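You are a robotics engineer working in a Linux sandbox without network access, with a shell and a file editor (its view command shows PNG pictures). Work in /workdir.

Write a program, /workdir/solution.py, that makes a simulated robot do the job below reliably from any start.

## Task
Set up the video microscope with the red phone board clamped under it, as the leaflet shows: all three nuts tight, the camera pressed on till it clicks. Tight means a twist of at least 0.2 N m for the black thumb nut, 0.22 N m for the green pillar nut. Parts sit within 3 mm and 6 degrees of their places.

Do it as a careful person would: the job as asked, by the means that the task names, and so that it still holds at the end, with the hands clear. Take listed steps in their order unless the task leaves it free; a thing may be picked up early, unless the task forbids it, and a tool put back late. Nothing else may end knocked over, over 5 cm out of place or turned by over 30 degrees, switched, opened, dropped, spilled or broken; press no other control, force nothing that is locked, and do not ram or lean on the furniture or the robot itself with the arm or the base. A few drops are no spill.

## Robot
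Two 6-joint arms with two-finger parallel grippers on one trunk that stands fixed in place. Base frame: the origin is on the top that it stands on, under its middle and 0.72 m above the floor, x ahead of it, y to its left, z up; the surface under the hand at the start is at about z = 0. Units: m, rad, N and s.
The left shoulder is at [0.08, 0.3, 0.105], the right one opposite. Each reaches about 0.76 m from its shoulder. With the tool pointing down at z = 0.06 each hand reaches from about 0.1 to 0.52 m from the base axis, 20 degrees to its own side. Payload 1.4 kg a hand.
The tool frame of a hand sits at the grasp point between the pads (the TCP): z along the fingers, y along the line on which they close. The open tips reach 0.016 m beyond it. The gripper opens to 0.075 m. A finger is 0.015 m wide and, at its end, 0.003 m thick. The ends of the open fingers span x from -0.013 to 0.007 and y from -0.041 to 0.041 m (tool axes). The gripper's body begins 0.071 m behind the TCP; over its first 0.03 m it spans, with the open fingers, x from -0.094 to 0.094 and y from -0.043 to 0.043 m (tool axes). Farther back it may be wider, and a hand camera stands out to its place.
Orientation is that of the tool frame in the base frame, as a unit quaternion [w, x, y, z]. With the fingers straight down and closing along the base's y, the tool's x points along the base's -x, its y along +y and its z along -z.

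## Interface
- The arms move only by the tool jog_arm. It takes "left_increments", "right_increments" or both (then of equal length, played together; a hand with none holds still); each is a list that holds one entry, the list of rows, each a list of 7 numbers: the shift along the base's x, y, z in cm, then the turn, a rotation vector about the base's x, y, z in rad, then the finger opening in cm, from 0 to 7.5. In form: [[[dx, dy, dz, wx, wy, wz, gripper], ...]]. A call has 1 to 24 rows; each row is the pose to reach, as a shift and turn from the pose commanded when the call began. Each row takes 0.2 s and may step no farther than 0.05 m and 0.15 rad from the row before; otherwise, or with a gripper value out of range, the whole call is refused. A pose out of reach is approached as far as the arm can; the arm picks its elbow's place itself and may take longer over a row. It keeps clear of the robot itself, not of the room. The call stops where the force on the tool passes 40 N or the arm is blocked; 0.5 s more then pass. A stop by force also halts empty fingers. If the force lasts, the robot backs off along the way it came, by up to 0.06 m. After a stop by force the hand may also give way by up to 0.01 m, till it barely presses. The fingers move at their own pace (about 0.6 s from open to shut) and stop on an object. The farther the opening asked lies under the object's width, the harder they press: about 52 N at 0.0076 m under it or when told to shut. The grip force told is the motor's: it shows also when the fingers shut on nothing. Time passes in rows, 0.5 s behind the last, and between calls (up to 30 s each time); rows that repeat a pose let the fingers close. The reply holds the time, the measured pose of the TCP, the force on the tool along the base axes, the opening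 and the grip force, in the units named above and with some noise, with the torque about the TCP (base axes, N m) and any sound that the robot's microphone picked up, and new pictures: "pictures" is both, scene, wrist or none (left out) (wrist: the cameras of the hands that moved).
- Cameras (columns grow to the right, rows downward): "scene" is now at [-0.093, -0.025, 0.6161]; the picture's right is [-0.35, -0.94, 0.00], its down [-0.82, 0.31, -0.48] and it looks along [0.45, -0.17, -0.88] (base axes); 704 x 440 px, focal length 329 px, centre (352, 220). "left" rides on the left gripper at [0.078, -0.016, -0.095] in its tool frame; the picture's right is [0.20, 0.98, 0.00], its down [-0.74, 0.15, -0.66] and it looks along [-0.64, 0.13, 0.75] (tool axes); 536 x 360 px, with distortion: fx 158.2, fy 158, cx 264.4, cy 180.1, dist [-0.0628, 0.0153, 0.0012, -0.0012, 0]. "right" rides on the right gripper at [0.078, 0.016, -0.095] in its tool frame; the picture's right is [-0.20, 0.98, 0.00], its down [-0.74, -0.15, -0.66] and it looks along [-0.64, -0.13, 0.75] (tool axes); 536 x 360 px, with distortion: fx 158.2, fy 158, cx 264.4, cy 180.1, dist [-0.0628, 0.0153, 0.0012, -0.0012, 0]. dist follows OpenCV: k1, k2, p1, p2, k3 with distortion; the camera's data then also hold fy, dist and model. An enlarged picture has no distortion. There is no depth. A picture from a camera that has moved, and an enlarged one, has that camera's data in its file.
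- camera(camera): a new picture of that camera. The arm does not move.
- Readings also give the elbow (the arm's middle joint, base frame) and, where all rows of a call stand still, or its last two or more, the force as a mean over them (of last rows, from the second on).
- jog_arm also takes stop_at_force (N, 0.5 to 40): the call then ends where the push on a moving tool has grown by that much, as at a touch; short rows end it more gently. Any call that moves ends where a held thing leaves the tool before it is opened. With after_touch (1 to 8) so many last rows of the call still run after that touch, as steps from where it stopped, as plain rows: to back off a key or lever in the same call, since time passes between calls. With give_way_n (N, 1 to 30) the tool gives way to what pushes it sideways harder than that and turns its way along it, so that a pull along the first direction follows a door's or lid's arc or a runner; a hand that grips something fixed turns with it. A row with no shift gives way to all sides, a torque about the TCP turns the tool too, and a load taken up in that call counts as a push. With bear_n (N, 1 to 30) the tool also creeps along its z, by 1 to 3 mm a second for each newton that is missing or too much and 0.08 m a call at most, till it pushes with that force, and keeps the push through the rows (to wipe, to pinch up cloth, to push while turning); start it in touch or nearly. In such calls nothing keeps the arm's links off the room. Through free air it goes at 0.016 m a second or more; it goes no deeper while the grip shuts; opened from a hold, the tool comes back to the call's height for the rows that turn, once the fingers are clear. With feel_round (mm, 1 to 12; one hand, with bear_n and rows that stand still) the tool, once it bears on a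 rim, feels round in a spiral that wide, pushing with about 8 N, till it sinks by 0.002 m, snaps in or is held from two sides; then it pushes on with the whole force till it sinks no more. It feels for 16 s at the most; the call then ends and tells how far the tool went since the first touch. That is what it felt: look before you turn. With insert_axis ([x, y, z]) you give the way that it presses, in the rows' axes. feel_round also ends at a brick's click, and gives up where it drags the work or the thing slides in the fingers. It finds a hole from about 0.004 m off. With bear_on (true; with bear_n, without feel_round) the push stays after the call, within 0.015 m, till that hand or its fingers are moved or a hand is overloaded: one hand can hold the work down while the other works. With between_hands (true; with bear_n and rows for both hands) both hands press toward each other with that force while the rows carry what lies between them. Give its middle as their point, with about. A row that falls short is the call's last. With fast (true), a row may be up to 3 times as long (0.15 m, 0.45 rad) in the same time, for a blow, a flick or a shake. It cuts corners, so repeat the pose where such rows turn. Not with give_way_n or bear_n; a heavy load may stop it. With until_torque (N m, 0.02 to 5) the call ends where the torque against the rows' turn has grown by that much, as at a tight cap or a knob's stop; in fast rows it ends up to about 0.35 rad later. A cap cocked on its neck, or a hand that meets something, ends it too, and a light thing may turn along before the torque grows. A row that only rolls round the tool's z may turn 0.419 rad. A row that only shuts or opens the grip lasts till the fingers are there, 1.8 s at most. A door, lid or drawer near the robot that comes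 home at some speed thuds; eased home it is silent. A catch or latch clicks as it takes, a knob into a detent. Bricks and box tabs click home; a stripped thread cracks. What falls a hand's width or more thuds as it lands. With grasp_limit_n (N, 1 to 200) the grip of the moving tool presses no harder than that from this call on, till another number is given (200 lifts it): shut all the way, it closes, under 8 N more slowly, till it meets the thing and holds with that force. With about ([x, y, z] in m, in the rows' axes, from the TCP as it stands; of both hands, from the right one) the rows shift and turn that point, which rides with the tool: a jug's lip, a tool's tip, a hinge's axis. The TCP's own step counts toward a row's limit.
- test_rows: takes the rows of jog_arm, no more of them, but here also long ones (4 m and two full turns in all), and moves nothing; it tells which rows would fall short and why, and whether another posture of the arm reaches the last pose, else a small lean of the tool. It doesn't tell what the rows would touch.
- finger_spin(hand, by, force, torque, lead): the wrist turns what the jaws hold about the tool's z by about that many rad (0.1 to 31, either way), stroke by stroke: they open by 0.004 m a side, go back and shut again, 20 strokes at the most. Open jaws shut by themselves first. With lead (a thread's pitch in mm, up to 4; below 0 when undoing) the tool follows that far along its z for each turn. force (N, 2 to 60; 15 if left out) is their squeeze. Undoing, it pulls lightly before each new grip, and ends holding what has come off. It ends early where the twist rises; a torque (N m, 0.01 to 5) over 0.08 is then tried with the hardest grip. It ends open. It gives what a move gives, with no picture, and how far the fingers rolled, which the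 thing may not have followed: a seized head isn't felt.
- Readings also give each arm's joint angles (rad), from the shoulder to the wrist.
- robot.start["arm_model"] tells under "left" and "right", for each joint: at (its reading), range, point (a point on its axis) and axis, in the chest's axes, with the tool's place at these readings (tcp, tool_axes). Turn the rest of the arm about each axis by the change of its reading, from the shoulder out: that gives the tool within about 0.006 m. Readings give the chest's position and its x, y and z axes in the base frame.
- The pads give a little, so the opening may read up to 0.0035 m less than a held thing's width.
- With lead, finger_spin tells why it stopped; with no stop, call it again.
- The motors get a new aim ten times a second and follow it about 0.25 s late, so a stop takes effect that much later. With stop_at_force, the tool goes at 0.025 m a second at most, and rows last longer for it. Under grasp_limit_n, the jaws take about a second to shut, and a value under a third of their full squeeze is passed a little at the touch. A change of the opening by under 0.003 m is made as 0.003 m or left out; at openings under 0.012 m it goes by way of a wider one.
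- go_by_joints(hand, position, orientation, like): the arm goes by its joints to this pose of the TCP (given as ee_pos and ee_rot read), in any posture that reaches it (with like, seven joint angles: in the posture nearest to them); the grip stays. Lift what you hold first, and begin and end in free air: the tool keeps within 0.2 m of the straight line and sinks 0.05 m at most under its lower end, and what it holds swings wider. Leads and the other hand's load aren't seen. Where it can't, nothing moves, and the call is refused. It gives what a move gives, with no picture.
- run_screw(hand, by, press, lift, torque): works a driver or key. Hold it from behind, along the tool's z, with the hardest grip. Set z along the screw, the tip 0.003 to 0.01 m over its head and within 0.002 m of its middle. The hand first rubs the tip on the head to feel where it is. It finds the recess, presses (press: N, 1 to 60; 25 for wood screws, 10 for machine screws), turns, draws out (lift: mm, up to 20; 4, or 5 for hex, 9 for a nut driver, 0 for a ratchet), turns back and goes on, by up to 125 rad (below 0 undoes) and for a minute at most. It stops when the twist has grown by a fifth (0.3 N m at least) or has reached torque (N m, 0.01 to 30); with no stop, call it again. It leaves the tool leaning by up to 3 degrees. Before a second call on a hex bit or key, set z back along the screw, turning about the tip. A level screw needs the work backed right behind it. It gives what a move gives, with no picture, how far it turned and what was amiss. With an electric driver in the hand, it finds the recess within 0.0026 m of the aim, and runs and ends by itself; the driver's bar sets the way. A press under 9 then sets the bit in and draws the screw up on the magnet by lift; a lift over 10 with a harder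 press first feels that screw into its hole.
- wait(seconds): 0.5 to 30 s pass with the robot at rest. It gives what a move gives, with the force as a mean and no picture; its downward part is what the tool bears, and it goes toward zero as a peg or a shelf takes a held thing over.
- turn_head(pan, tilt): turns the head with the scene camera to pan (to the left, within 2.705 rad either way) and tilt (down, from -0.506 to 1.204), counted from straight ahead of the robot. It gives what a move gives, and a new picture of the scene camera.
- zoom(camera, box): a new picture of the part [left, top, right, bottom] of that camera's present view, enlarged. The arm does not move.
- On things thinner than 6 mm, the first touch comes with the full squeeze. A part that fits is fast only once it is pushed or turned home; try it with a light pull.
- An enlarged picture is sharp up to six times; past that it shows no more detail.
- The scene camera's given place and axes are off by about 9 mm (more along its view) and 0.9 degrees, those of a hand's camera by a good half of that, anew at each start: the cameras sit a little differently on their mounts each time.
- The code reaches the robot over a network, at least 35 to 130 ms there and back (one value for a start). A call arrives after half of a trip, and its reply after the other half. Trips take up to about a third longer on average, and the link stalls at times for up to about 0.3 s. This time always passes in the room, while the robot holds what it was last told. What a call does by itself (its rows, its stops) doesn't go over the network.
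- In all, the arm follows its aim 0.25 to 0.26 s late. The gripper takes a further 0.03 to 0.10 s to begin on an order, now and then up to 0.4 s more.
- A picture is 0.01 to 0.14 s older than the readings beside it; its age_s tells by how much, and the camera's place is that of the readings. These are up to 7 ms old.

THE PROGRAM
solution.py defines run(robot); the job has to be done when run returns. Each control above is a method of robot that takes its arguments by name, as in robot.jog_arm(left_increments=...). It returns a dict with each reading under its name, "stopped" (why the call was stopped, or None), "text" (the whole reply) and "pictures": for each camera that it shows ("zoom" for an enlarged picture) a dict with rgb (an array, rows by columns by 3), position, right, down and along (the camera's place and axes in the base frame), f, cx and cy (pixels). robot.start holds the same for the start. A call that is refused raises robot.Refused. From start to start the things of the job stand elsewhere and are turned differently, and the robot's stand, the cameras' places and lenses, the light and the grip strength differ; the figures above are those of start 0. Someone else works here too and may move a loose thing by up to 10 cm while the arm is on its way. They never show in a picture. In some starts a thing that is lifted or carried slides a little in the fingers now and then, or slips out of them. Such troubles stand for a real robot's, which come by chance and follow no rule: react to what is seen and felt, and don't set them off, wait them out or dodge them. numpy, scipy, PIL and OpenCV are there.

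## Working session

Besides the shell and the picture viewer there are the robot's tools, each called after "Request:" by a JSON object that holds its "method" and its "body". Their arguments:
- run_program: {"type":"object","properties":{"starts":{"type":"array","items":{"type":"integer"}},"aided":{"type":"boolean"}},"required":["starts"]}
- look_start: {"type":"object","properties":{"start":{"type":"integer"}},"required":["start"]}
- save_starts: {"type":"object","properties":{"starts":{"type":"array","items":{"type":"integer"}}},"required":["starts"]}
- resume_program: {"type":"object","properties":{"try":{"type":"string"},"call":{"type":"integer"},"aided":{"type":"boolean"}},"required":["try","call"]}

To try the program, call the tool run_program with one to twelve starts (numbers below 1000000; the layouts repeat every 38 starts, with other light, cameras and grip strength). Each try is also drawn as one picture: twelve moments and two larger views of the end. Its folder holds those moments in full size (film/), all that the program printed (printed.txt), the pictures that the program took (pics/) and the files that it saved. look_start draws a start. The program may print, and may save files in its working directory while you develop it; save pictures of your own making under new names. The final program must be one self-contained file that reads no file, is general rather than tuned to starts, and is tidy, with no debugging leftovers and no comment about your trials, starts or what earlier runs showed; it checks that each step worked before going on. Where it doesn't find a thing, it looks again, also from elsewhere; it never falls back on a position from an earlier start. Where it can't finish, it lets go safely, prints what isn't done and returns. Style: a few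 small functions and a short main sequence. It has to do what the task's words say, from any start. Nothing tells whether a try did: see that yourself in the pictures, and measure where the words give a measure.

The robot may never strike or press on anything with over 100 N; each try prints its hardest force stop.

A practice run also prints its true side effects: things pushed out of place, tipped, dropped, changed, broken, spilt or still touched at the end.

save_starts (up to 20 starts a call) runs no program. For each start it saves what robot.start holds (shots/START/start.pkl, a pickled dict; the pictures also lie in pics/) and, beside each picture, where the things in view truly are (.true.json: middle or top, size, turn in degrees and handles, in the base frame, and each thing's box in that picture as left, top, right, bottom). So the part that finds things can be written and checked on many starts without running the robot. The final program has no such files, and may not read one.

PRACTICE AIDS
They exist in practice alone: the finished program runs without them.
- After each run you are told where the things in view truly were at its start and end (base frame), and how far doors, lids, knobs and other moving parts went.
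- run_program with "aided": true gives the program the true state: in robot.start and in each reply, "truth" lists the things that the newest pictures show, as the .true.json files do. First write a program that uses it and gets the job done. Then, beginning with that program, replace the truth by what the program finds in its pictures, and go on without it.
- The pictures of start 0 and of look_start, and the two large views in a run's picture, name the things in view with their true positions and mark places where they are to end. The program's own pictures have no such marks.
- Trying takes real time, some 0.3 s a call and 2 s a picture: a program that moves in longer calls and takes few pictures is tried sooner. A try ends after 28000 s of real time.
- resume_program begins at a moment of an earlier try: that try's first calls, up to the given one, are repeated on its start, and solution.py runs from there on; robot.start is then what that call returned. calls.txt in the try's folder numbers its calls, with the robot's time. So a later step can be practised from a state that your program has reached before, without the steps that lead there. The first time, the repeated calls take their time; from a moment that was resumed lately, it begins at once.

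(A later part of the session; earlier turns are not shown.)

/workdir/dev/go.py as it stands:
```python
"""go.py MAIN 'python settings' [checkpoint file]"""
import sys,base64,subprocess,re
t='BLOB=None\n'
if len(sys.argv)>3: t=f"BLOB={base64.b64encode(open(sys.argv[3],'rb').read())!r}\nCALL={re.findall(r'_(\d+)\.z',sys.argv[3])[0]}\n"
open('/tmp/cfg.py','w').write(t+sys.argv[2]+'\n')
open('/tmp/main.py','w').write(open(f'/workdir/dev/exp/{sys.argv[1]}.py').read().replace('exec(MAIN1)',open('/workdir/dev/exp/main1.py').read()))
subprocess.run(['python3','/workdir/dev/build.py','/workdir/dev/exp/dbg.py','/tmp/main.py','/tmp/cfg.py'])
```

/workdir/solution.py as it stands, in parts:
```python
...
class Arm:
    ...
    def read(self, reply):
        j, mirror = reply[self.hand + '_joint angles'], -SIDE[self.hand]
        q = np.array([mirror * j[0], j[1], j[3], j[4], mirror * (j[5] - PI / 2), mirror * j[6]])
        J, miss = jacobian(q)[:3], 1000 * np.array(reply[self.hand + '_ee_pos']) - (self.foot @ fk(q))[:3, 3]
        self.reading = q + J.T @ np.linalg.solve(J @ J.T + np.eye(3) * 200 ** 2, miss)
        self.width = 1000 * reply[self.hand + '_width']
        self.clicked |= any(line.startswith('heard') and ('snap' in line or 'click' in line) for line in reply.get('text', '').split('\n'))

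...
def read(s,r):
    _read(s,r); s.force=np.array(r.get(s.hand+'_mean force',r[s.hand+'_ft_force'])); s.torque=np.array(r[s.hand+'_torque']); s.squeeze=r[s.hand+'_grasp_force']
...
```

```bash
cd /workdir; cat dev/plans.sh; cat dev/t_lie.py; cat dev/exp/dbg.py; ls dev dev/cache
```

```text
#!/bin/bash
# plans.sh N... : dry runs, two at a time
cd /workdir; export OMP_NUM_THREADS=1
printf '%s\n' "$@" | xargs -P2 -I{} sh -c 'python3 dev/t_plan.py {} 2>&1 | tail -4 > /tmp/plan_{}.txt'
for n in "$@"; do cat /tmp/plan_$n.txt; done
# t_lie.py SEED COUNT [part indices]: dry runs with a part fallen on its side
import sys; A=sys.argv[1:]; sys.argv=['x']
exec(open('/workdir/dev/t_plan.py').read())
import builtins
rng=np.random.default_rng(int(A[0])); dry()
for trial in range(int(A[1])):
    n=rng.integers(20); k=rng.choice([int(a) for a in A[2:]] or [4,6,6,8,12,13,13,13,14]); b,parts=state(n); p=parts[k]
    for q in parts[:k]: q.put(q.seat.host,q.seat.T,spread(.3,.003)); q.seated=q.found=True
    p.lose(); lie=p.lies()[-1]; org=p.T[:3,3].copy()
    for _ in range(200):
        xy=org+(b.stand.T[:3,3]-org)*rng.uniform(0,.8)+rng.normal(0,30,3)
        T=pose(xy*(1,1,0),rz(rng.uniform(0,2*PI)))@lie
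        if min(s.distance(apply(inv(U)@T,p.shape.points)).min() for s,U in b.scene(p)+b.robot_bodies())>2 and b.clutter.distance(apply(T,p.shape.sketch)).min()>2: break
    p.put(None,T,spread(.3,.003)); p.found=True; OUT=[]; t0=time.time(); D.rows=0
    try: install(b,p)
    except (Trouble,Hopeless) as t:
        near=sorted((round(o.shape.distance(apply(inv(o.T)@p.T,p.shape.points)).min()),key_of(o) or o.name) for o in b.things if o.found and o is not p)[:2]
        OUT.append('!!'+str(t)+f' near {near} clutter {b.clutter.distance(p.corners).min():.0f} picks {len(first_holds(b,p))} alone {len(picks(b,grasps(b,p),without=b.things))} stand {b.stand.T[:2,3].round()}')
    builtins.print(n,T[:2,3].round(),round(math.degrees(math.atan2(T[1,2],T[0,2]))),f'{time.time()-t0:.0f}s',', '.join(OUT),flush=True)
# ---- development instrumentation
import re, pickle, time, base64, zlib, traceback, sys
np.set_printoptions(precision=2,suppress=True,linewidth=200)
class D: fits=[]; calls=0; log=open('dbg.txt','w'); n=0; pics=True; truth={}; t=0; bench=None; last=None
def L(*a): D.log.write(f'[{D.calls} {D.t:.0f}s] '+' '.join(map(str,a))+'\n'); D.log.flush()
class Spy:
    def __init__(s,r): s.__dict__['r']=r
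    def __getattr__(s,k):
        f=getattr(s.r,k)
        if not callable(f) or k=='Refused': return f
        def g(**kw):
            o=f(**kw); D.calls+=1; D.t=o.get('time',D.t)
            if k!='zoom': D.last=o
            if D.t>globals().get('LIMIT',3000): raise RuntimeError('time limit')
            for t in o.get('truth',[]):
                c=1000*np.array(t['centre']); old=D.truth.setdefault(t['name'],[])
                if old and min(norm(c-u) for u in old)>12 and not any(a.held and key_of(a.held)==TRUTH.get(t['name'],[0])[0] for a in (D.bench.arms if D.bench else [])): L('MOVED',t['name'],c.round(),t['foot_top_z'])
                if not old or min(norm(c-u) for u in old)>12: old.append(c)
            if k!='zoom':
                odd=[l for l in o['text'].split('\n') if l.strip() and not re.match(r'(left|right)_(ee_pos|ee_rot|ft_force|torque|width|grasp_force|joint angles|elbow|mean force)|chest|head|time|stops so far|truth|taken|(left|right) joints allow',l)]
                if odd: L('TEXT',k,odd)
            return o
        return g
def overlay(view,items,others=()):
    im=np.clip(view.rgb,0,255).astype('u1')[:,:,::-1].copy()
    for k,(shape,T) in enumerate(items):
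        e=Edges(view,shape,T,[it for j,it in enumerate(items) if j!=k]+list(others))
        if len(e.local)==0: continue
        px,off,w=e.peaks(T,5); good=(w*np.exp(-0.5*(off/1.3)**2)).max(1)>0.3
        for u,g in zip(px,good): cv2.circle(im,(int(round(u[0])),int(round(u[1]))),1,(0,255,0) if g else (0,0,255),-1)
    return im
def fmt(g): return '('+' '.join(f'{v:.1f}' for v in g[:3])+' | '+' '.join(f'{math.degrees(v):.1f}' for v in g[3:])+')'
_locate=locate
def locate(view,shape,T,cov,others):
    f=_locate(view,shape,T,cov,others); D.fits.append((f,T,cov,others)); del D.fits[:-2]; return f
_see=Bench.see
_learn=Bench.learn
def learn(self,camera,thing,fit): D.used=fit; return _learn(self,camera,thing,fit)
Bench.learn=learn
def see(self,view,camera,thing,*a,**k):
    D.fits=[]; D.used=None
    ok=_see(self,view,camera,thing,*a,**k); far=len(D.fits)>1 and D.used is D.fits[1][0]; f,T,cov,others=D.fits[far]; D.n+=1
    if far: L(f'FAR #{D.n}',camera.name[0],thing.name,f'{D.fits[0][0].score:.2f}/{D.fits[0][0].count} -> {f.score:.2f}/{f.count}',fmt(gap(T,f.T)))
    L(f'see#{D.n} {camera.name[0]} {thing.name}: {"ok" if ok else "NO"} sc {f.score:.2f} n {f.count} moved',fmt(gap(T,f.T)),'sd',fmt(np.sqrt(np.diag(cov))),f'px/mm {view.scale(thing.middle):.1f}')
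    if ok and camera.name and thing.name!='fingers' and view.rgb.shape[1]<1000:
        nm=lambda sh: next((k for k,v in SHAPES.items() if v is sh),None) or ('fingers',sh.solids[0].corners[:,1].min()*2-6,1.5)
        with open('obs.pkl','ab') as fo: pickle.dump(dict(n=D.n,name=thing.name,shape=nm(thing.shape),cam=camera.name,jpg=cv2.imencode('.jpg',np.clip(view.rgb,0,255).astype('u1'),[1,95])[1],f=view.f,centre=view.centre,C=view.T,T=f.T,cov=cov,others=[(nm(sh),U) for sh,U in others]),fo)
    if D.pics:
        im=overlay(view,[(thing.shape,f.T)],others); cv2.putText(im,f'{D.n} {thing.name} {f.score:.2f}',(4,16),0,0.55,(255,0,255),2); cv2.imwrite(f's{D.n:04d}.jpg',im,[1,85])
    return ok
Bench.see=see
_find=Survey.find
def find(self,*a,**k):
    m,f=_find(self,*a,**k); L(f'  find merit {m:.2f}',f.T[:3,3].round() if f else None); return m,f
Survey.find=find
TRUTH={'teal board cradle':('cradle',90,(0,0)),'red phone board':('board',90,(0,0)),'gold board clamp':('clamp',-90,(0,-0.5)),'black thumb nut':('thumb',0,(0,0)),'green pillar nut':('green',0,(0,0)),
'thick silver washer':('washer',0,(0,0)),'long black spacer':('long',0,(0,0)),'short orange spacer':('orange',0,(0,0)),'white ring lamp':('lamp',90,(-48.5,0)),'grey focus arm':('focus',90,(-47,0)),
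'black monitor bracket':('bracket',90,(0,-64)),'black zoom lens':('lens',0,(0,0)),'blue microscope camera':('camera',0,(0,0)),'small white monitor':('monitor',90,(0,0))}
def truth_pose(t):
    n,dy,m=TRUTH[t['name']]; R=rz(math.radians(t['yaw']+dy)); p=1000*np.array(t['centre'],float); p[2]=1000*t['foot_top_z'][0]
    return n,pose(p-R@[m[0],m[1],0],R)
def key_of(p): return next((k for k in ('holder','cradle','board','clamp','thumb','green','washer','long','orange','lamp','focus','bracket','lens','camera','monitor') if k in p.name),'')
def compare(bench,things):
    tr=[truth_pose(t) for t in bench.robot.camera(camera='scene').get('truth',[]) if t['name'] in TRUTH]
    for p in things:
        c=[T for n,T in tr if n==key_of(p)]
        if c:
            T=min(c,key=lambda T:norm(T[:3,3]-p.T[:3,3])); e=gap(T,p.T); s=2*PI/p.symmetry; e[5]=(yaw_of(p.T)-yaw_of(T)+s/2)%s-s/2; e[3:5]=0
            L('TRUTH',p.name,'at',T[:3,3].round(),'err',fmt(e))
SHAPES={k:v for k,v in globals().items() if isinstance(v,Shape)}
def save(name,state):
    import io
    class P(pickle.Pickler):
        def persistent_id(s,o):
            if isinstance(o,Spy): return 'robot'
            if isinstance(o,Shape): return next((k for k,v in SHAPES.items() if v is o),'STAND')
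            if isinstance(o,dict) and hasattr(o.get('rgb'),'shape'): return ('lens',{k:(v if k!='rgb' else v.shape) for k,v in o.items()})
            if isinstance(o,Survey): return ('none',)
            if isinstance(o,Clutter): return ('clutter',o.height.astype('u1'))
            if type(o).__module__==Bench.__module__ and False: return None
            if isinstance(o,type) and o.__module__==Bench.__module__: return ('class',o.__name__)
    f=io.BytesIO(); P(f,2).dump(state); open(f'ck_{name}_{D.calls}.z','wb').write(zlib.compress(f.getvalue())); L('CHECKPOINT',name,D.calls)
def restore(robot,blob):
    import io
    cache={}
    class U(pickle.Unpickler):
        def persistent_load(s,i):
            if i=='robot': return robot
            if isinstance(i,str): return SHAPES[i]
            if i[0]=='none': return None
            if i[0]=='class': return globals()[i[1]]
            if i[0]=='lens': return dict(i[1],rgb=np.zeros(i[1]['rgb'],'u1'))
            c=Clutter.__new__(Clutter); c.set_heights(i[1].astype(int)); return c
    bench,stand,parts=U(io.BytesIO(zlib.decompress(base64.b64decode(blob)))).load()
    class B:
        belief=Belief(); things=[]
        def add(s,t): s.things.append(t); return t
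    b=B(); b.stand=b.add(Thing(b.belief,'stand',STAND)); bench.stand=stand
    for t in bench.things: t.__dict__.setdefault('seated',False); t.__dict__.setdefault('dropped',False)
    bench.arms[1].other,bench.arms[0].other=bench.arms
    add_kit(b); bench.plan=None
    for a in bench.arms: a.foot=pose((60,300*SIDE[a.hand],0))
    for p,n in zip(parts,b.things[1:]):
        host=p.seat.host; p.pinches=n.pinches; p.failed=[]; p.seat=replace(n.seat,host=host)
        for k,v in n.__dict__.items(): p.__dict__.setdefault(k,v)
    bench.surveys=[]; keep=bench.clutter; Clutter.__init__=lambda s,_: s.set_heights(keep.height)
    return bench,stand,parts
def errs(bench):
    for a in bench.arms: L(a.hand,'joint err mrad',(a.errors[:6]*1000).round(),'sd',(1000*np.sqrt(np.diag(bench.belief.P)[a.slot][:6])).round(),'cam',a.camera.local[:3,3])
    L('head',fmt(gap(np.eye(4),bench.head.local)))

_read=Arm.read
def read(s,r):
    _read(s,r); s.force=np.array(r.get(s.hand+'_mean force',r[s.hand+'_ft_force'])); s.torque=np.array(r[s.hand+'_torque']); s.squeeze=r[s.hand+'_grasp_force']
Arm.read=read
_settle=Arm.settle
def settle(self,T,*a,**k):
    n=D.calls; r=_settle(self,T,*a,**k); L('  settle',self.hand[0],D.calls-n,'calls, miss',fmt(gap(T,self.T)),'F',self.force,'sag',(1000*self.sag).round() if self.sag.any() else ''); return r
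Arm.settle=settle
_grip=Arm.grip
def grip(self,*a,**k):
    _grip(self,*a,**k); L('  grip',a,f'width {self.width:.1f} squeeze {self.squeeze}')
Arm.grip=grip
def plan_str(part,pl): return f"{pl.arm.hand} pinch {part.pinches.index(pl.pinch)} tilt {math.degrees(math.asin(-pl.grasp[2,0])):.0f}{'s%.0f'%math.degrees(pl.skew) if pl.skew else ''} drop {pl.drop:.0f} sweep {math.degrees(pl.sweep):.0f} cost {pl.cost:.1f}"
def snap(bench,name,pts,cam=None):
    v=(cam or bench.head).zoom(pts,15); cv2.imwrite(name+'.jpg',np.clip(v.rgb,0,255).astype('u1')[:,:,::-1])
_Survey=Survey.__init__; VIEWS=[]
def _init(s,camera,view,bodies):
    _Survey(s,camera,view,bodies); b=D.bench
    if b is None or not hasattr(b.robot,'camera'): return
    VIEWS.append(dict(cam=camera.name,rgb=cv2.imencode('.jpg',np.clip(view.rgb,0,255).astype('u1')[:,:,::-1],[1,97])[1],f=view.f,centre=view.centre,T=view.told,q=[a.q for a in b.arms],truth=b.robot.camera(camera=camera.name).get('truth',[])))
    pickle.dump(VIEWS,open('views.pkl','wb'))
Survey.__init__=_init
L('WALL',time.strftime('%H:%M:%S'))
dev:
build.py
cache
ck.py
ed.py
exp
go.py
kin0.py
lib.py
log.sh
mock.py
mont.py
plans.sh
shapes_par.py
src
stand_fit.pkl
stands.json
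sum.py
t_cal.py
t_cal2.py
t_cal3.py
t_find.py
t_fing.py
t_fing2.py
t_kin.py
t_lie.py
t_miss.py
t_obs.py
t_parts.py
t_plan.py
t_refit.py
t_seat.py
t_stand.py
t_stands.py
t_why.py
truth.py
util.py
views.py

dev/cache:
4.z
6.z
```

```bash
cd /workdir; python3 dev/go.py main1 "TODO=range(16); TROUBLES=30; TRUE=False; LIMIT=3600"; python3 -c "import ast;ast.parse(open('solution.py').read())"; time dev/plans.sh 4 6; python3 dev/go.py main1 "TODO=range(16); TROUBLES=30; TRUE=False; LIMIT=3600"; tail -3 solution.py; cp -r dev/src /tmp/src_049
```

```text
2647 lines
4 [ 278. -136.] 0deg 240s rows 6507: +moni r3t40 VIA, oran l0t50k14 c3.1 VIA, brac r0t0 VIA, !there is no clear way for the arm
6 [277. -86.] 0deg 379s rows 7006: !there is no clear way for the arm, clam l0t50k14 c2.3 VIA, thum l0t-40 VIA, focu r0t0 VIA, moni r0t50 VIA
2647 lines

BLOB=None
TODO=range(16); TROUBLES=30; TRUE=False; LIMIT=3600
real	6m21.775s
user	9m45.329s
sys	0m1.356s
```

```bash
cd /workdir; tail -3 solution.py; ls runs | tail -3; free -m
```

```text
BLOB=None
TODO=range(16); TROUBLES=30; TRUE=False; LIMIT=3600
048_start5
048_start6
048_start7
               total        used        free      shared  buff/cache   available
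Mem:            3984         365        3603          13         262        3619
Swap:              0           0           0
```

Request:
{"method": "run_program", "body": {"starts": [20,21,22,23,24,25,26,27,28], "aided": false}}

```text
start 20: the program ran to its end; ended at 1591 s after 787 calls; force stops 0; side effects: none; picture: runs/049_start20/film.png
truly, at the start (base frame, m): teal board cradle middle [0.321, 0.159, 0.004], turned -164.0 degrees; red phone board middle [0.333, 0.054, 0.01], turned -84.0 degrees; gold board clamp middle [0.539, 0.198, 0.004], turned -79.0 degrees; gold board clamp middle [0.481, 0.198, 0.004], turned -109.0 degrees; long black spacer middle [0.175, -0.115, 0.028], turned 11.0 degrees; short orange spacer middle [0.525, -0.116, 0.01], turned 167.0 degrees; white ring lamp middle [0.264, -0.312, 0.011], turned -86.0 degrees; grey focus arm middle [0.459, -0.381, 0.02], turned 95.0 degrees; black zoom lens middle [0.481, -0.288, 0.043], turned -159.0 degrees; black monitor bracket middle [0.434, -0.509, 0.012], turned 53.0 degrees; thick silver washer middle [0.483, -0.059, 0.003], turned -14.0 degrees; small white monitor middle [0.52, 0.032, 0.043], turned -107.0 degrees; black thumb nut middle [0.441, 0.096, 0.008], turned 153.0 degrees; black thumb nut middle [0.487, -0.201, 0.008], turned -97.0 degrees; blue microscope camera middle [0.146, -0.279, 0.02], turned 172.0 degrees; green pillar nut middle [0.373, -0.306, 0.008], turned -135.0 degrees
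truly, at the end (base frame, m): teal board cradle middle [0.277, -0.135, 0.02], turned 90.0 degrees; red phone board middle [0.277, -0.135, 0.023], turned -89.0 degrees; gold board clamp middle [0.277, -0.201, 0.026], turned -89.0 degrees; gold board clamp middle [0.277, -0.07, 0.026], turned 90.0 degrees; long black spacer middle [0.36, -0.135, 0.044], turned 0.0 degrees; short orange spacer middle [0.36, -0.135, 0.104], turned -180.0 degrees; white ring lamp middle [0.311, -0.135, 0.081], turned -90.0 degrees; grey focus arm middle [0.52, -0.513, 0.02], turned 11.0 degrees; black zoom lens middle [0.481, -0.288, 0.043], turned -159.0 degrees; black monitor bracket middle [0.425, -0.503, 0.012], turned 57.0 degrees; thick silver washer middle [0.483, -0.059, 0.003], turned -14.0 degrees; small white monitor middle [0.52, 0.032, 0.043], turned -107.0 degrees; black thumb nut middle [0.277, -0.069, 0.038], turned 177.0 degrees; black thumb nut middle [0.277, -0.201, 0.038], turned 170.0 degrees; blue microscope camera middle [0.146, -0.279, 0.02], turned 172.0 degrees; green pillar nut middle [0.373, -0.306, 0.008], turned -135.0 degrees
lution.py", line 1905, in find_again
    raise Hopeless(f'the {thing.name} is not to be found')
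<run_path>.Hopeless: the focus arm is not to be found

start 21: the program ran to its end; ended at 1789 s after 1001 calls; force stops 0; side effects: none; picture: runs/049_start21/film.png
truly, at the start (base frame, m): teal board cradle middle [0.458, -0.25, 0.004], turned -33.0 degrees; red phone board middle [0.376, 0.034, 0.01], turned -98.0 degrees; gold board clamp middle [0.167, 0.163, 0.004], turned 172.0 degrees; gold board clamp middle [0.113, -0.011, 0.004], turned -46.0 degrees; long black spacer middle [0.342, 0.132, 0.028], turned 65.0 degrees; short orange spacer middle [0.411, 0.176, 0.01], turned -156.0 degrees; white ring lamp middle [0.404, -0.371, 0.011], turned 74.0 degrees; grey focus arm middle [0.171, -0.474, 0.02], turned -147.0 degrees; black zoom lens middle [0.48, -0.13, 0.043], turned -36.0 degrees; black monitor bracket middle [0.371, -0.572, 0.012], turned 23.0 degrees; thick silver washer middle [0.544, 0.008, 0.003], turned 100.0 degrees; small white monitor middle [0.446, -0.019, 0.043], turned -88.0 degrees; black thumb nut middle [0.304, 0.017, 0.008], turned 7.0 degrees; black thumb nut middle [0.188, -0.023, 0.008], turned 168.0 degrees; blue microscope camera middle [0.599, -0.177, 0.02], turned 90.0 degrees; green pillar nut middle [0.138, -0.152, 0.008], turned 141.0 degrees
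truly, at the end (base frame, m): teal board cradle middle [0.277, -0.186, 0.02], turned 90.0 degrees; red phone board middle [0.277, -0.186, 0.023], turned -90.0 degrees; gold board clamp middle [0.277, -0.12, 0.026], turned 90.0 degrees; gold board clamp middle [0.277, -0.251, 0.026], turned -90.0 degrees; long black spacer middle [0.36, -0.185, 0.044], turned 0.0 degrees; short orange spacer middle [0.36, -0.185, 0.103], turned -180.0 degrees; white ring lamp middle [0.311, -0.185, 0.081], turned -90.0 degrees; grey focus arm middle [0.313, -0.185, 0.132], turned -90.0 degrees; black zoom lens middle [0.48, -0.13, 0.043], turned -36.0 degrees; black monitor bracket middle [0.254, 0.037, 0.012], turned -60.0 degrees; thick silver washer middle [0.544, 0.008, 0.003], turned 100.0 degrees; small white monitor middle [0.446, -0.019, 0.043], turned -88.0 degrees; black thumb nut middle [0.277, -0.119, 0.038], turned 69.0 degrees; black thumb nut middle [0.277, -0.251, 0.038], turned 71.0 degrees; blue microscope camera middle [0.599, -0.177, 0.02], turned 90.0 degrees; green pillar nut middle [0.138, -0.152, 0.008], turned 141.0 degrees
n install
    raise Hopeless(f'the {part.name} could not be put in its place')
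<run_path>.Hopeless: the monitor bracket could not be put in its place

start 22: the program ran to its end; ended at 100 s after 55 calls; force stops 0; side effects: none; picture: runs/049_start22/film.png
truly, at the start (base frame, m): teal board cradle middle [0.601, 0.136, 0.004], turned 100.0 degrees; red phone board middle [0.318, 0.051, 0.01], turned -94.0 degrees; gold board clamp middle [0.115, -0.135, 0.004], turned 133.0 degrees; gold board clamp middle [0.177, 0.063, 0.004], turned 74.0 degrees; long black spacer middle [0.61, -0.148, 0.028], turned -74.0 degrees; short orange spacer middle [0.665, -0.051, 0.01], turned -116.0 degrees; white ring lamp middle [0.312, -0.335, 0.011], turned -90.0 degrees; grey focus arm middle [0.355, -0.427, 0.02], turned -72.0 degrees; black zoom lens middle [0.476, -0.324, 0.043], turned 177.0 degrees; black monitor bracket middle [0.15, -0.48, 0.012], turned -27.0 degrees; small white monitor middle [0.484, -0.034, 0.043], turned -107.0 degrees; black thumb nut middle [0.403, -0.038, 0.008], turned 105.0 degrees; black thumb nut middle [0.527, -0.159, 0.008], turned -8.0 degrees; blue microscope camera middle [0.467, -0.236, 0.02], turned -169.0 degrees; green pillar nut middle [0.305, -0.529, 0.008], turned -117.0 degrees; red thumb nut middle [0.39, 0.31, 0.008], turned -90.0 degrees
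truly, at the end (base frame, m): teal board cradle middle [0.601, 0.136, 0.004], turned 100.0 degrees; red phone board middle [0.318, 0.051, 0.01], turned -94.0 degrees; gold board clamp middle [0.115, -0.135, 0.004], turned 133.0 degrees; gold board clamp middle [0.177, 0.063, 0.004], turned 74.0 degrees; long black spacer middle [0.61, -0.148, 0.028], turned -74.0 degrees; short orange spacer middle [0.665, -0.051, 0.01], turned -116.0 degrees; white ring lamp middle [0.312, -0.335, 0.011], turned -90.0 degrees; grey focus arm middle [0.355, -0.427, 0.02], turned -72.0 degrees; black zoom lens middle [0.476, -0.324, 0.043], turned 177.0 degrees; black monitor bracket middle [0.15, -0.48, 0.012], turned -27.0 degrees; thick silver washer middle [0.164, -0.335, 0.003], turned 116.0 degrees; small white monitor middle [0.484, -0.034, 0.043], turned -107.0 degrees; black thumb nut middle [0.403, -0.038, 0.008], turned 105.0 degrees; black thumb nut middle [0.527, -0.159, 0.008], turned -8.0 degrees; blue microscope camera middle [0.467, -0.236, 0.02], turned -169.0 degrees; green pillar nut middle [0.305, -0.529, 0.008], turned -117.0 degrees
e 1682, in choose
    raise Hopeless(f'no hand can take the {part.name} as it lies')
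<run_path>.Hopeless: no hand can take the teal cradle as it lies

start 23: the program ran to its end; ended at 2054 s after 1107 calls; force stops 0; side effects: none; picture: runs/049_start23/film.png
truly, at the start (base frame, m): teal board cradle middle [0.483, -0.061, 0.004], turned -146.0 degrees; red phone board middle [0.339, 0.083, 0.01], turned -92.0 degrees; gold board clamp middle [0.397, 0.169, 0.004], turned 108.0 degrees; gold board clamp middle [0.128, -0.027, 0.004], turned -28.0 degrees; long black spacer middle [0.267, 0.045, 0.028], turned 174.0 degrees; short orange spacer middle [0.526, 0.134, 0.01], turned 12.0 degrees; white ring lamp middle [0.285, -0.327, 0.011], turned 11.0 degrees; grey focus arm middle [0.106, -0.173, 0.02], turned -89.0 degrees; black zoom lens middle [0.38, -0.551, 0.043], turned -38.0 degrees; black monitor bracket middle [0.382, -0.451, 0.012], turned 180.0 degrees; thick silver washer middle [0.197, -0.328, 0.003], turned -86.0 degrees; small white monitor middle [0.436, 0.063, 0.043], turned -104.0 degrees; black thumb nut middle [0.615, -0.083, 0.008], turned -27.0 degrees; black thumb nut middle [0.662, 0.026, 0.008], turned -132.0 degrees; blue microscope camera middle [0.454, -0.227, 0.02], turned 22.0 degrees; green pillar nut middle [0.436, -0.363, 0.008], turned -17.0 degrees
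truly, at the end (base frame, m): teal board cradle middle [0.277, -0.135, 0.02], turned -90.0 degrees; red phone board middle [0.277, -0.136, 0.023], turned -90.0 degrees; gold board clamp middle [0.277, -0.069, 0.026], turned 90.0 degrees; gold board clamp middle [0.277, -0.201, 0.026], turned -89.0 degrees; long black spacer middle [0.36, -0.135, 0.044], turned -179.0 degrees; short orange spacer middle [0.36, -0.135, 0.103], turned 0.0 degrees; white ring lamp middle [0.312, -0.135, 0.081], turned -90.0 degrees; grey focus arm middle [0.313, -0.135, 0.132], turned -90.0 degrees; black zoom lens middle [0.277, -0.135, 0.137], turned 53.0 degrees; black monitor bracket middle [0.359, -0.199, 0.165], turned -91.0 degrees; thick silver washer middle [0.36, -0.134, 0.18], turned 38.0 degrees; small white monitor middle [0.358, -0.219, 0.197], turned -91.0 degrees; black thumb nut middle [0.277, -0.069, 0.038], turned 22.0 degrees; black thumb nut middle [0.277, -0.201, 0.038], turned -178.0 degrees; blue microscope camera middle [0.276, -0.136, 0.19], turned 111.0 degrees; green pillar nut middle [0.36, -0.135, 0.19], turned -131.0 degrees

start 24: the program ran to its end; ended at 1626 s after 914 calls; force stops 0; side effects: none; picture: runs/049_start24/film.png
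truly, at the start (base frame, m): teal board cradle middle [0.109, -0.076, 0.004], turned 104.0 degrees; red phone board middle [0.318, 0.032, 0.01], turned -88.0 degrees; gold board clamp middle [0.297, 0.108, 0.004], turned -2.0 degrees; gold board clamp middle [0.106, 0.16, 0.004], turned -16.0 degrees; long black spacer middle [0.401, 0.095, 0.028], turned -32.0 degrees; short orange spacer middle [0.469, -0.138, 0.01], turned 155.0 degrees; white ring lamp middle [0.319, -0.41, 0.011], turned -156.0 degrees; grey focus arm middle [0.318, -0.628, 0.02], turned -98.0 degrees; black zoom lens middle [0.54, -0.169, 0.043], turned -149.0 degrees; black monitor bracket middle [0.394, -0.537, 0.012], turned -15.0 degrees; thick silver washer middle [0.459, -0.268, 0.003], turned -134.0 degrees; small white monitor middle [0.55, 0.039, 0.043], turned -129.0 degrees; black thumb nut middle [0.416, -0.069, 0.008], turned -152.0 degrees; black thumb nut middle [0.541, -0.081, 0.008], turned -119.0 degrees; blue microscope camera middle [0.434, -0.352, 0.02], turned 156.0 degrees; green pillar nut middle [0.222, -0.371, 0.008], turned 58.0 degrees
truly, at the end (base frame, m): teal board cradle middle [0.277, -0.185, 0.02], turned 90.0 degrees; red phone board middle [0.278, -0.185, 0.023], turned -90.0 degrees; gold board clamp middle [0.277, -0.12, 0.026], turned 90.0 degrees; long black spacer middle [0.36, -0.185, 0.044], turned -91.0 degrees; white ring lamp middle [0.312, -0.185, 0.081], turned -90.0 degrees; grey focus arm middle [0.313, -0.185, 0.132], turned -90.0 degrees; black zoom lens middle [0.54, -0.169, 0.043], turned -149.0 degrees; black monitor bracket middle [0.232, 0.049, 0.012], turned 91.0 degrees; small white monitor middle [0.55, 0.039, 0.043],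 turned -129.0 degrees; black thumb nut middle [0.277, -0.119, 0.038], turned -150.0 degrees; black thumb nut middle [0.277, -0.251, 0.038], turned -20.0 degrees; phone board rest middle [0.318, 0.032, 0.004], turned -88.0 degrees; microscope base middle [0.302, -0.185, 0.099], turned -90.0 degrees; blue press pad middle [0.253, 0.257, 0.003], turned -92.0 degrees; white collar middle [0.33, 0.245, 0.005], turned -90.0 degrees; red thumb nut middle [0.39, 0.245, 0.008], turned -90.0 degrees
n install
    raise Hopeless(f'the {part.name} could not be put in its place')
<run_path>.Hopeless: the monitor bracket could not be put in its place

start 25: the program ran to its end; ended at 2011 s after 1024 calls; force stops 0; side effects: none; picture: runs/049_start25/film.png
truly, at the start (base frame, m): teal board cradle middle [0.221, 0.122, 0.004], turned 161.0 degrees; red phone board middle [0.324, 0.084, 0.01], turned -82.0 degrees; gold board clamp middle [0.2, 0.242, 0.004], turned 37.0 degrees; gold board clamp middle [0.45, 0.236, 0.004], turned 146.0 degrees; long black spacer middle [0.317, 0.208, 0.028], turned 159.0 degrees; short orange spacer middle [0.418, 0.141, 0.01], turned -147.0 degrees; white ring lamp middle [0.311, -0.243, 0.011], turned -87.0 degrees; grey focus arm middle [0.326, -0.322, 0.02], turned -91.0 degrees; black zoom lens middle [0.534, -0.024, 0.043], turned 151.0 degrees; black monitor bracket middle [0.252, -0.413, 0.012], turned -4.0 degrees; thick silver washer middle [0.425, -0.054, 0.003], turned -10.0 degrees; small white monitor middle [0.505, 0.078, 0.043], turned -114.0 degrees; black thumb nut middle [0.403, 0.292, 0.008], turned -51.0 degrees; black thumb nut middle [0.534, 0.173, 0.008], turned 139.0 degrees; blue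 microscope camera middle [0.143, -0.194, 0.02], turned -153.0 degrees; green pillar nut middle [0.297, -0.493, 0.008], turned 2.0 degrees
truly, at the end (base frame, m): teal board cradle middle [0.277, -0.085, 0.02], turned -90.0 degrees; red phone board middle [0.277, -0.085, 0.023], turned -90.0 degrees; gold board clamp middle [0.277, -0.019, 0.026], turned 91.0 degrees; gold board clamp middle [0.276, -0.151, 0.026], turned -90.0 degrees; long black spacer middle [0.36, -0.085, 0.043], turned 89.0 degrees; short orange spacer middle [0.36, -0.085, 0.103], turned 180.0 degrees; white ring lamp middle [0.311, -0.085, 0.082], turned -90.0 degrees; grey focus arm middle [0.313, -0.084, 0.132], turned -91.0 degrees; black zoom lens middle [0.277, -0.084, 0.137], turned 119.0 degrees; black monitor bracket middle [0.359, -0.149, 0.164], turned -91.0 degrees; thick silver washer middle [0.36, -0.085, 0.179], turned 112.0 degrees; small white monitor middle [0.358, -0.169, 0.196], turned -91.0 degrees; black thumb nut middle [0.277, -0.019, 0.038], turned -155.0 degrees; black thumb nut middle [0.277, -0.151, 0.038], turned -164.0 degrees; blue microscope camera middle [0.277, -0.084, 0.19], turned 99.0 degrees; green pillar nut middle [0.36, -0.085, 0.189], turned -5.0 degrees

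start 26: the program ran to its end; ended at 1939 s after 1076 calls; force stops 0; side effects: none; picture: runs/049_start26/film.png
truly, at the start (base frame, m): teal board cradle middle [0.266, 0.099, 0.004], turned -92.0 degrees; red phone board middle [0.405, 0.114, 0.01], turned -107.0 degrees; gold board clamp middle [0.148, 0.046, 0.004], turned 131.0 degrees; gold board clamp middle [0.078, 0.149, 0.004], turned 36.0 degrees; long black spacer middle [0.107, -0.027, 0.028], turned 85.0 degrees; short orange spacer middle [0.447, -0.053, 0.01], turned 55.0 degrees; white ring lamp middle [0.462, -0.264, 0.011], turned 95.0 degrees; grey focus arm middle [0.285, -0.32, 0.02], turned -57.0 degrees; black zoom lens middle [0.459, -0.352, 0.043], turned -170.0 degrees; black monitor bracket middle [0.249, -0.517, 0.012], turned -102.0 degrees; thick silver washer middle [0.57, -0.069, 0.003], turned -13.0 degrees; small white monitor middle [0.525, 0.152, 0.043], turned -51.0 degrees; black thumb nut middle [0.623, 0.203, 0.008], turned -15.0 degrees; black thumb nut middle [0.151, 0.215, 0.008], turned 57.0 degrees; blue microscope camera middle [0.452, -0.154, 0.02], turned 169.0 degrees; green pillar nut middle [0.165, -0.048, 0.008], turned -173.0 degrees
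truly, at the end (base frame, m): teal board cradle middle [0.276, -0.085, 0.02], turned -90.0 degrees; red phone board middle [0.276, -0.086, 0.023], turned -90.0 degrees; gold board clamp middle [0.276, -0.151, 0.026], turned -90.0 degrees; gold board clamp middle [0.276, -0.019, 0.026], turned 90.0 degrees; long black spacer middle [0.359, -0.085, 0.043], turned 91.0 degrees; short orange spacer middle [0.359, -0.085, 0.103], turned 180.0 degrees; white ring lamp middle [0.311, -0.085, 0.082], turned -90.0 degrees; grey focus arm middle [0.312, -0.084, 0.132], turned -91.0 degrees; black zoom lens middle [0.276, -0.084, 0.137], turned -124.0 degrees; black monitor bracket middle [0.358, -0.148, 0.164], turned -91.0 degrees; thick silver washer middle [0.36, -0.085, 0.179], turned -70.0 degrees; small white monitor middle [0.358, -0.168, 0.196], turned -91.0 degrees; black thumb nut middle [0.277, -0.151, 0.038], turned -3.0 degrees; black thumb nut middle [0.276, -0.019, 0.038], turned -70.0 degrees; blue microscope camera middle [0.276, -0.084, 0.19], turned 144.0 degrees; green pillar nut middle [0.359, -0.085, 0.189], turned 68.0 degrees

start 27: the program ran to its end; ended at 1923 s after 1061 calls; force stops 0; side effects: none; picture: runs/049_start27/film.png
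truly, at the start (base frame, m): teal board cradle middle [0.112, 0.07, 0.004], turned -127.0 degrees; red phone board middle [0.329, 0.008, 0.01], turned -75.0 degrees; gold board clamp middle [0.206, 0.038, 0.004], turned 53.0 degrees; gold board clamp middle [0.092, -0.145, 0.004], turned 126.0 degrees; long black spacer middle [0.44, -0.118, 0.028], turned -124.0 degrees; short orange spacer middle [0.586, -0.204, 0.01], turned -82.0 degrees; white ring lamp middle [0.258, -0.348, 0.011], turned -104.0 degrees; grey focus arm middle [0.353, -0.591, 0.02], turned -71.0 degrees; black zoom lens middle [0.436, -0.055, 0.043], turned 93.0 degrees; black monitor bracket middle [0.347, -0.507, 0.012], turned -1.0 degrees; small white monitor middle [0.505, 0.053, 0.043], turned -59.0 degrees; black thumb nut middle [0.416, 0.117, 0.008], turned -25.0 degrees; black thumb nut middle [0.565, -0.051, 0.008], turned 131.0 degrees; blue microscope camera middle [0.472, -0.515, 0.02], turned 39.0 degrees; green pillar nut middle [0.407, -0.398, 0.008], turned 61.0 degrees; red thumb nut middle [0.39, 0.31, 0.008], turned -90.0 degrees
truly, at the end (base frame, m): teal board cradle middle [0.277, -0.185, 0.02], turned -90.0 degrees; red phone board middle [0.277, -0.185, 0.023], turned -90.0 degrees; gold board clamp middle [0.277, -0.119, 0.026], turned 91.0 degrees; gold board clamp middle [0.277, -0.251, 0.026], turned -90.0 degrees; long black spacer middle [0.36, -0.185, 0.043], turned -90.0 degrees; short orange spacer middle [0.36, -0.185, 0.103], turned -90.0 degrees; white ring lamp middle [0.311, -0.185, 0.082], turned -90.0 degrees; grey focus arm middle [0.313, -0.185, 0.132], turned -91.0 degrees; black zoom lens middle [0.277, -0.184, 0.137], turned 93.0 degrees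; black monitor bracket middle [0.359, -0.249, 0.164], turned -90.0 degrees; thick silver washer middle [0.36, -0.185, 0.179], turned 1.0 degrees; small white monitor middle [0.359, -0.269, 0.196], turned -90.0 degrees; black thumb nut middle [0.277, -0.119, 0.038], turned -10.0 degrees; black thumb nut middle [0.277, -0.251, 0.038], turned 33.0 degrees; blue microscope camera middle [0.277, -0.184, 0.19], turned 93.0 degrees; green pillar nut middle [0.36, -0.185, 0.189], turned 13.0 degrees

start 28: the program ran to its end; ended at 1946 s after 1056 calls; force stops 0; side effects: none; picture: runs/049_start28/film.png
truly, at the start (base frame, m): teal board cradle middle [0.261, 0.021, 0.004], turned -95.0 degrees; red phone board middle [0.431, -0.115, 0.01], turned -88.0 degrees; gold board clamp middle [0.163, -0.038, 0.004], turned -50.0 degrees; gold board clamp middle [0.465, 0.177, 0.004], turned -151.0 degrees; long black spacer middle [0.155, -0.127, 0.028], turned 5.0 degrees; short orange spacer middle [0.602, -0.143, 0.01], turned -14.0 degrees; white ring lamp middle [0.288, -0.349, 0.011], turned -103.0 degrees; grey focus arm middle [0.443, -0.347, 0.02], turned -179.0 degrees; black zoom lens middle [0.498, -0.095, 0.043], turned -170.0 degrees; black monitor bracket middle [0.161, -0.468, 0.012], turned -148.0 degrees; thick silver washer middle [0.298, -0.439, 0.003], turned 2.0 degrees; small white monitor middle [0.606, -0.054, 0.043], turned -105.0 degrees; black thumb nut middle [0.241, 0.159, 0.008], turned 180.0 degrees; black thumb nut middle [0.375, 0.037, 0.008], turned -55.0 degrees; blue microscope camera middle [0.491, -0.521, 0.02], turned -37.0 degrees; green pillar nut middle [0.468, -0.233, 0.008], turned -116.0 degrees
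truly, at the end (base frame, m): teal board cradle middle [0.277, -0.185, 0.02], turned -90.0 degrees; red phone board middle [0.277, -0.186, 0.023], turned -90.0 degrees; gold board clamp middle [0.276, -0.119, 0.026], turned 90.0 degrees; gold board clamp middle [0.277, -0.25, 0.026], turned -90.0 degrees; long black spacer middle [0.36, -0.185, 0.044], turned -89.0 degrees; white ring lamp middle [0.312, -0.185, 0.081], turned -90.0 degrees; grey focus arm middle [0.313, -0.185, 0.132], turned -90.0 degrees; black zoom lens middle [0.504, -0.169, 0.043], turned 177.0 degrees; black monitor bracket middle [0.339, 0.071, 0.012], turned -60.0 degrees; thick silver washer middle [0.298, -0.439, 0.003], turned 2.0 degrees; small white monitor middle [0.281, 0.02, 0.039], turned -60.0 degrees; black thumb nut middle [0.277, -0.251, 0.038], turned -158.0 degrees; black thumb nut middle [0.277, -0.119, 0.038], turned -97.0 degrees; blue microscope camera middle [0.491, -0.521, 0.02], turned -37.0 degrees; white collar middle [0.33, 0.245, 0.005], turned -90.0 degrees; blue press pad middle [0.253, 0.257, 0.003], turned -92.0 degrees
n install
    raise Hopeless(f'the {part.name} could not be put in its place')
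<run_path>.Hopeless: the monitor bracket could not be put in its place
```

```bash
cd /workdir; python3 dev/sum.py 049 | cut -c1-1500
```

```text
049_start20 STAND [ 278. -135.] 0 
  cradl@53 l0t20 BAD taps2 (0.3 1.6 1.1) ok taps2  |board r0t0  |clamp l0t0 
  clamp@213 l0t30 ok taps4  |thumb r0t30  |thumb r0t0 
  long@468 l0t60d24 far#336r(15.3 0.2 0.3 ) rock fell23 ok 
  lamp@526 r0t20d60 fell57 ok 
  orang@569 r0t20d36 fell34 ok 
  focus@617 r0t0 STOP heard631:thud !632 the focus arm slipped out of the fingers in [set_down, travel, swing, swing, send, send] SEARCH focus arm FOUND NOT focus arm [ 351. -384.  303.] up 0.63 views 15 FOUND NOT focus arm [ 351. -384.  303.] up 0.63 views 16 !787 the focus arm is not to be found FAILED <run_path>.Hopeless: the focus arm is not to be found
049_start21 MISSING ['washer', 'monitor'] SEARCH washer FOUND washer [545.  13.  -0.] up 1.00 views 2 SEARCH monitor FOUND monitor [445. -15.   4.] up 1.00 views 1 STAND [ 278. -183.] 1 
  cradl@62 r0t10s-14 STOP far#38s(-0.4 0.2 -1.7 ) !74 the teal cradle slipped out of the fingers in [set_down, travel, swing, swing, send, send] SEARCH teal cradle FOUND teal cradle [ 460. -252.    0.] up 1.00 views 1 
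  cradl@78 r0t10 far#45r(0.0 -1.0 -3.4 ) ok 
  board@116 r0t10 BAD (-0.1 -0.4 0.5) ok 
  clamp@209 l0t10 far#215s(-0.7 -0.3 0.6 ) ok taps2  |clamp r0t30  |thumb r0t0  |thumb r0t0 
  long@493 r0t60d24 fell20 ok 
  lamp@549 r0t0 STOP  |lamp r4t30 
  orang@623 r0t45d12 fell12 ok  |focus r0t30 
  brack@718 r0t0 STOP 
  brack@740 r0t0 STOP 
  brack@759 r0t0 STOP 
  brack@778 r0t0 STOP 
  brack@798 r0t0 STOP 
  brack@818 r0t0 STOP 
  brack@838 r0t0 STOP 
  brack@858 r0t0 STOP 
  brack@877 r0t0 STOP 
  brack@898 r0t0 STOP 
  brack@917 r0t0 STOP !932 the monitor bracket slipped out of the fingers in [set_down, travel, swing, swing, send, send] SEARCH monitor bracket FOUND monitor bracket [191. -21.   0.] up 1.00 views 1 
  brack@936 l0t0 STOP 
  brack@959 l0t0 STOP 
  brack@981 l0t0 STOP !1001 the monitor bracket could not be put in its place FAILED <run_path>.Hopeless: the monitor bracket could not be put in its place
049_start22 MISSING ['blue camera'] SEARCH blue camera FOUND blue camera [ 468. -234.    0.] up 1.00 views 1 STAND [ 278. -183.] 0 !55 no hand can take the teal cradle as it lies FAILED <run_path>.Hopeless: no hand can take the teal cradle as it lies
049_start23 MISSING ['right gold clamp'] SEARCH right gold clamp FOUND right gold clamp [130. -22.   0.] up 1.00 views 8 STAND [ 277. -135.] 0 
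  cradl@102 r0t20s-14 STOP 
  cradl@122 r0t0 ok taps4  |board r0t10 
  clamp@222 l0t20 far#180s(-0.2 -0.1 3.0 ) ok (0.8 0.4 -1.7)  |clamp r0t0 
  thumb@312 l0t50 ok taps3 
  thumb@418 l0t45 ok taps3 
  long@548 l0t60d24 rock fell37 ok 
  lamp@611 r0t20d60 fell62 ok 
  orang@653 l0t45d12 fell11 ok 
  focus@700 r0t30 far#422r(7.5 -0.1 -0.6 ) !721 the focus arm has slid too far in the fingers in [deliver, carry, allow_for_slide]  |focus r0t45  |brack r0t30  |washe r0t20  |green r0t30  |lens r0t45  |camer r0t20 
  monit@1060 l4t60 ok (0.5 -0.1 -1.9) DONE cpu 320 17:26:49 2054s
049_start24 STAND [ 276. -183.] 0 
  cradl@54 l0t0 STOP  |cradl r0t0  |board r0t10  |clamp r0t20 
  clamp@200 l0t0 STOP  |clamp r0t0  |thumb r0t0  |thumb r0t30 
  long@465 l0t60d24 rock fell25 ok  |lamp r4t30 
  orang@570 r0t30d36 fell35 ok  |focus r0t40 
  brack@658 r0t0 STOP 
  brack@678 r0t0 STOP 
  brack@698 r0t0 STOP 
  brack@716 r0t0 STOP 
  brack@734 r0t0 STOP 
  brack@752 r0t0 STOP 
  brack@770 r0t0 STOP 
  brack@788 r0t0 STOP 
  brack@806 r0t0 STOP 
  brack@824 r0t0 STOP 
  brack@842 r0t0 STOP 
  brack@860 r0t0 STOP 
  brack@878 r0t0 STOP 
  brack@896 r0t0 STOP !914 the monitor bracket could not be put in its place FAILED <run_path>.Hopeless: the monitor bracket could not be put in its place
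049_start25 STAND [277. -85.] 0  |cradl r0t0  |board l0t10 
  clamp@141 l0t0 STOP 
  clamp@162 r0t0 rock ok 
  clamp@208 l1t-10 ok taps2  |thumb l0t0 
  thumb@344 l0t30 ok taps2 
  long@439 r0t60d24 fell22 ok 
  lamp@500 r0t30d48 fell45 ok 
  orang@544 r0t45d12 fell12 ok  |focus r0t40  |brack r0t-20 
  washe@679 r0t0 STOP 
  washe@706 l0t40 ok taps2  |green r0t40  |lens l0t45 
  camer@887 r0t0 STOP  |camer r0t20 
  monit@959 r0t45 STOP 
  monit@980 l4t55 ok (0.8 -0.3 -2.1) DONE cpu 300 17:24:23 2011s
049_start26 MISSING ['green nut'] SEARCH green nut FOUND green nut [168. -49.   0.] up 1.00 views 3 STAND [279. -86.] 0  |cradl r0t10  |board l0t10 
  clamp@176 l0t10 !186 a pose was out of reach in [fetch, settle, settle, glide, send, send] 
  clamp@186 l0t10 
  clamp@192 l1t0 STOP  |clamp r0t0  |clamp r0t-10  |thumb l0t0  |thumb l0t40 
  long@497 l0t60d24 rock fell41 ok 
  lamp@561 r0t10 STOP  |lamp l2t40 
  orang@636 r0t20d36 fell33 ok  |focus r0t40 
  brack@728 r0t0 STOP  |brack r0t30  |washe l0t50  |green r0t30  |lens r0t45  |camer r0t20 
  monit@1029 l4t55 far#681r(7.1 3.8 2.9 ) ok (0.0 0.3 -1.9) DONE cpu 281 17:24:42 1939s
049_start27 MISSING ['washer'] SEARCH washer FOUND washer [ 108. -403.   -0.] up 1.00 views 12 STAND [ 273. -190.] -1  |cradl r0t0  |board r0t0 
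  clamp@207 r0t0 rock ok  |clamp r0t0  |thumb l0t30  |thumb r0t40 
  long@518 r0t20d84 fell85 heard560:thud ok 
  lamp@567 r0t20d60 fell62 ok 
  orang@607 r0t30d36 fell36 ok  |focus r0t40 
  brack@696 r0t0 STOP  |brack r0t-30  |washe r0t-40 
  green@807 r0t30 ok (1.2 -1.2 -1.8)  |lens r0t45  |camer r0t20 
  monit@999 l1t70 far#647l(2.3 0.3 1.1 ) far#649l(-4.7 7.4 -19.6 ) !1012 the monitor has slid too far in the fingers in [deliver, carry, allow_for_slide] 
  monit@1024 l1t70 ok (-0.4 0.4 -2.0) DONE cpu 285 17:23:03 1923s
049_start28 MISSING ['green nut'] SEARCH green nut FOUND green nut [ 468. -233.   -0.] up 1.00 views 1 STAND [ 277. -184.] 0  |cradl r0t0 
  board@93 r0t45 !107 there is no clear way for the arm in [deliver, carry, travel, swing, find] 
  board@117 r0t45  |board r0t45  |clamp r0t10  |clamp r0t45  |thumb r0t0  |thumb r0t30 
  long@476 r0t60d24 fell23 ok 
  lamp@531 r0t30d48 fell47 ok 
  orang@576 r0t40s-26 STOP 
  orang@596 r0t20d36 !600 the orange spacer is not where it was in [fetch, make_sure] SEARCH orange spacer FOUND NOT orange spacer [283.   1.   0.] up 1.00 views 16 FOUND orange spacer [268. -35.  15.] up -0.00 views 2 
  orang@681 l0t60 rock ok  |focus r0t40 
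  monit@780 r0t60 STOP 
  brack@803 r0t20 STOP 
  brack@824 l0t0 STOP 
  brack@845 l0t0 STOP 
  brack@863 l0t0 STOP 
  brack@883 l0t0 STOP 
  brack@902 l0t0 STOP 
  brack@921 l0t0 STOP 
  brack@940 l0t0 STOP 
  brack@960 l0t0 STOP 
  brack@978 l0t0 STOP 
  brack@996 l0t0 STOP 
  brack@1016 l0t0 STOP 
  brack@1036 l0t0 STOP !1056 the monitor bracket could not be put in its place FAILED <run_path>.Hopeless: the monitor bracket could not be put in its place
```

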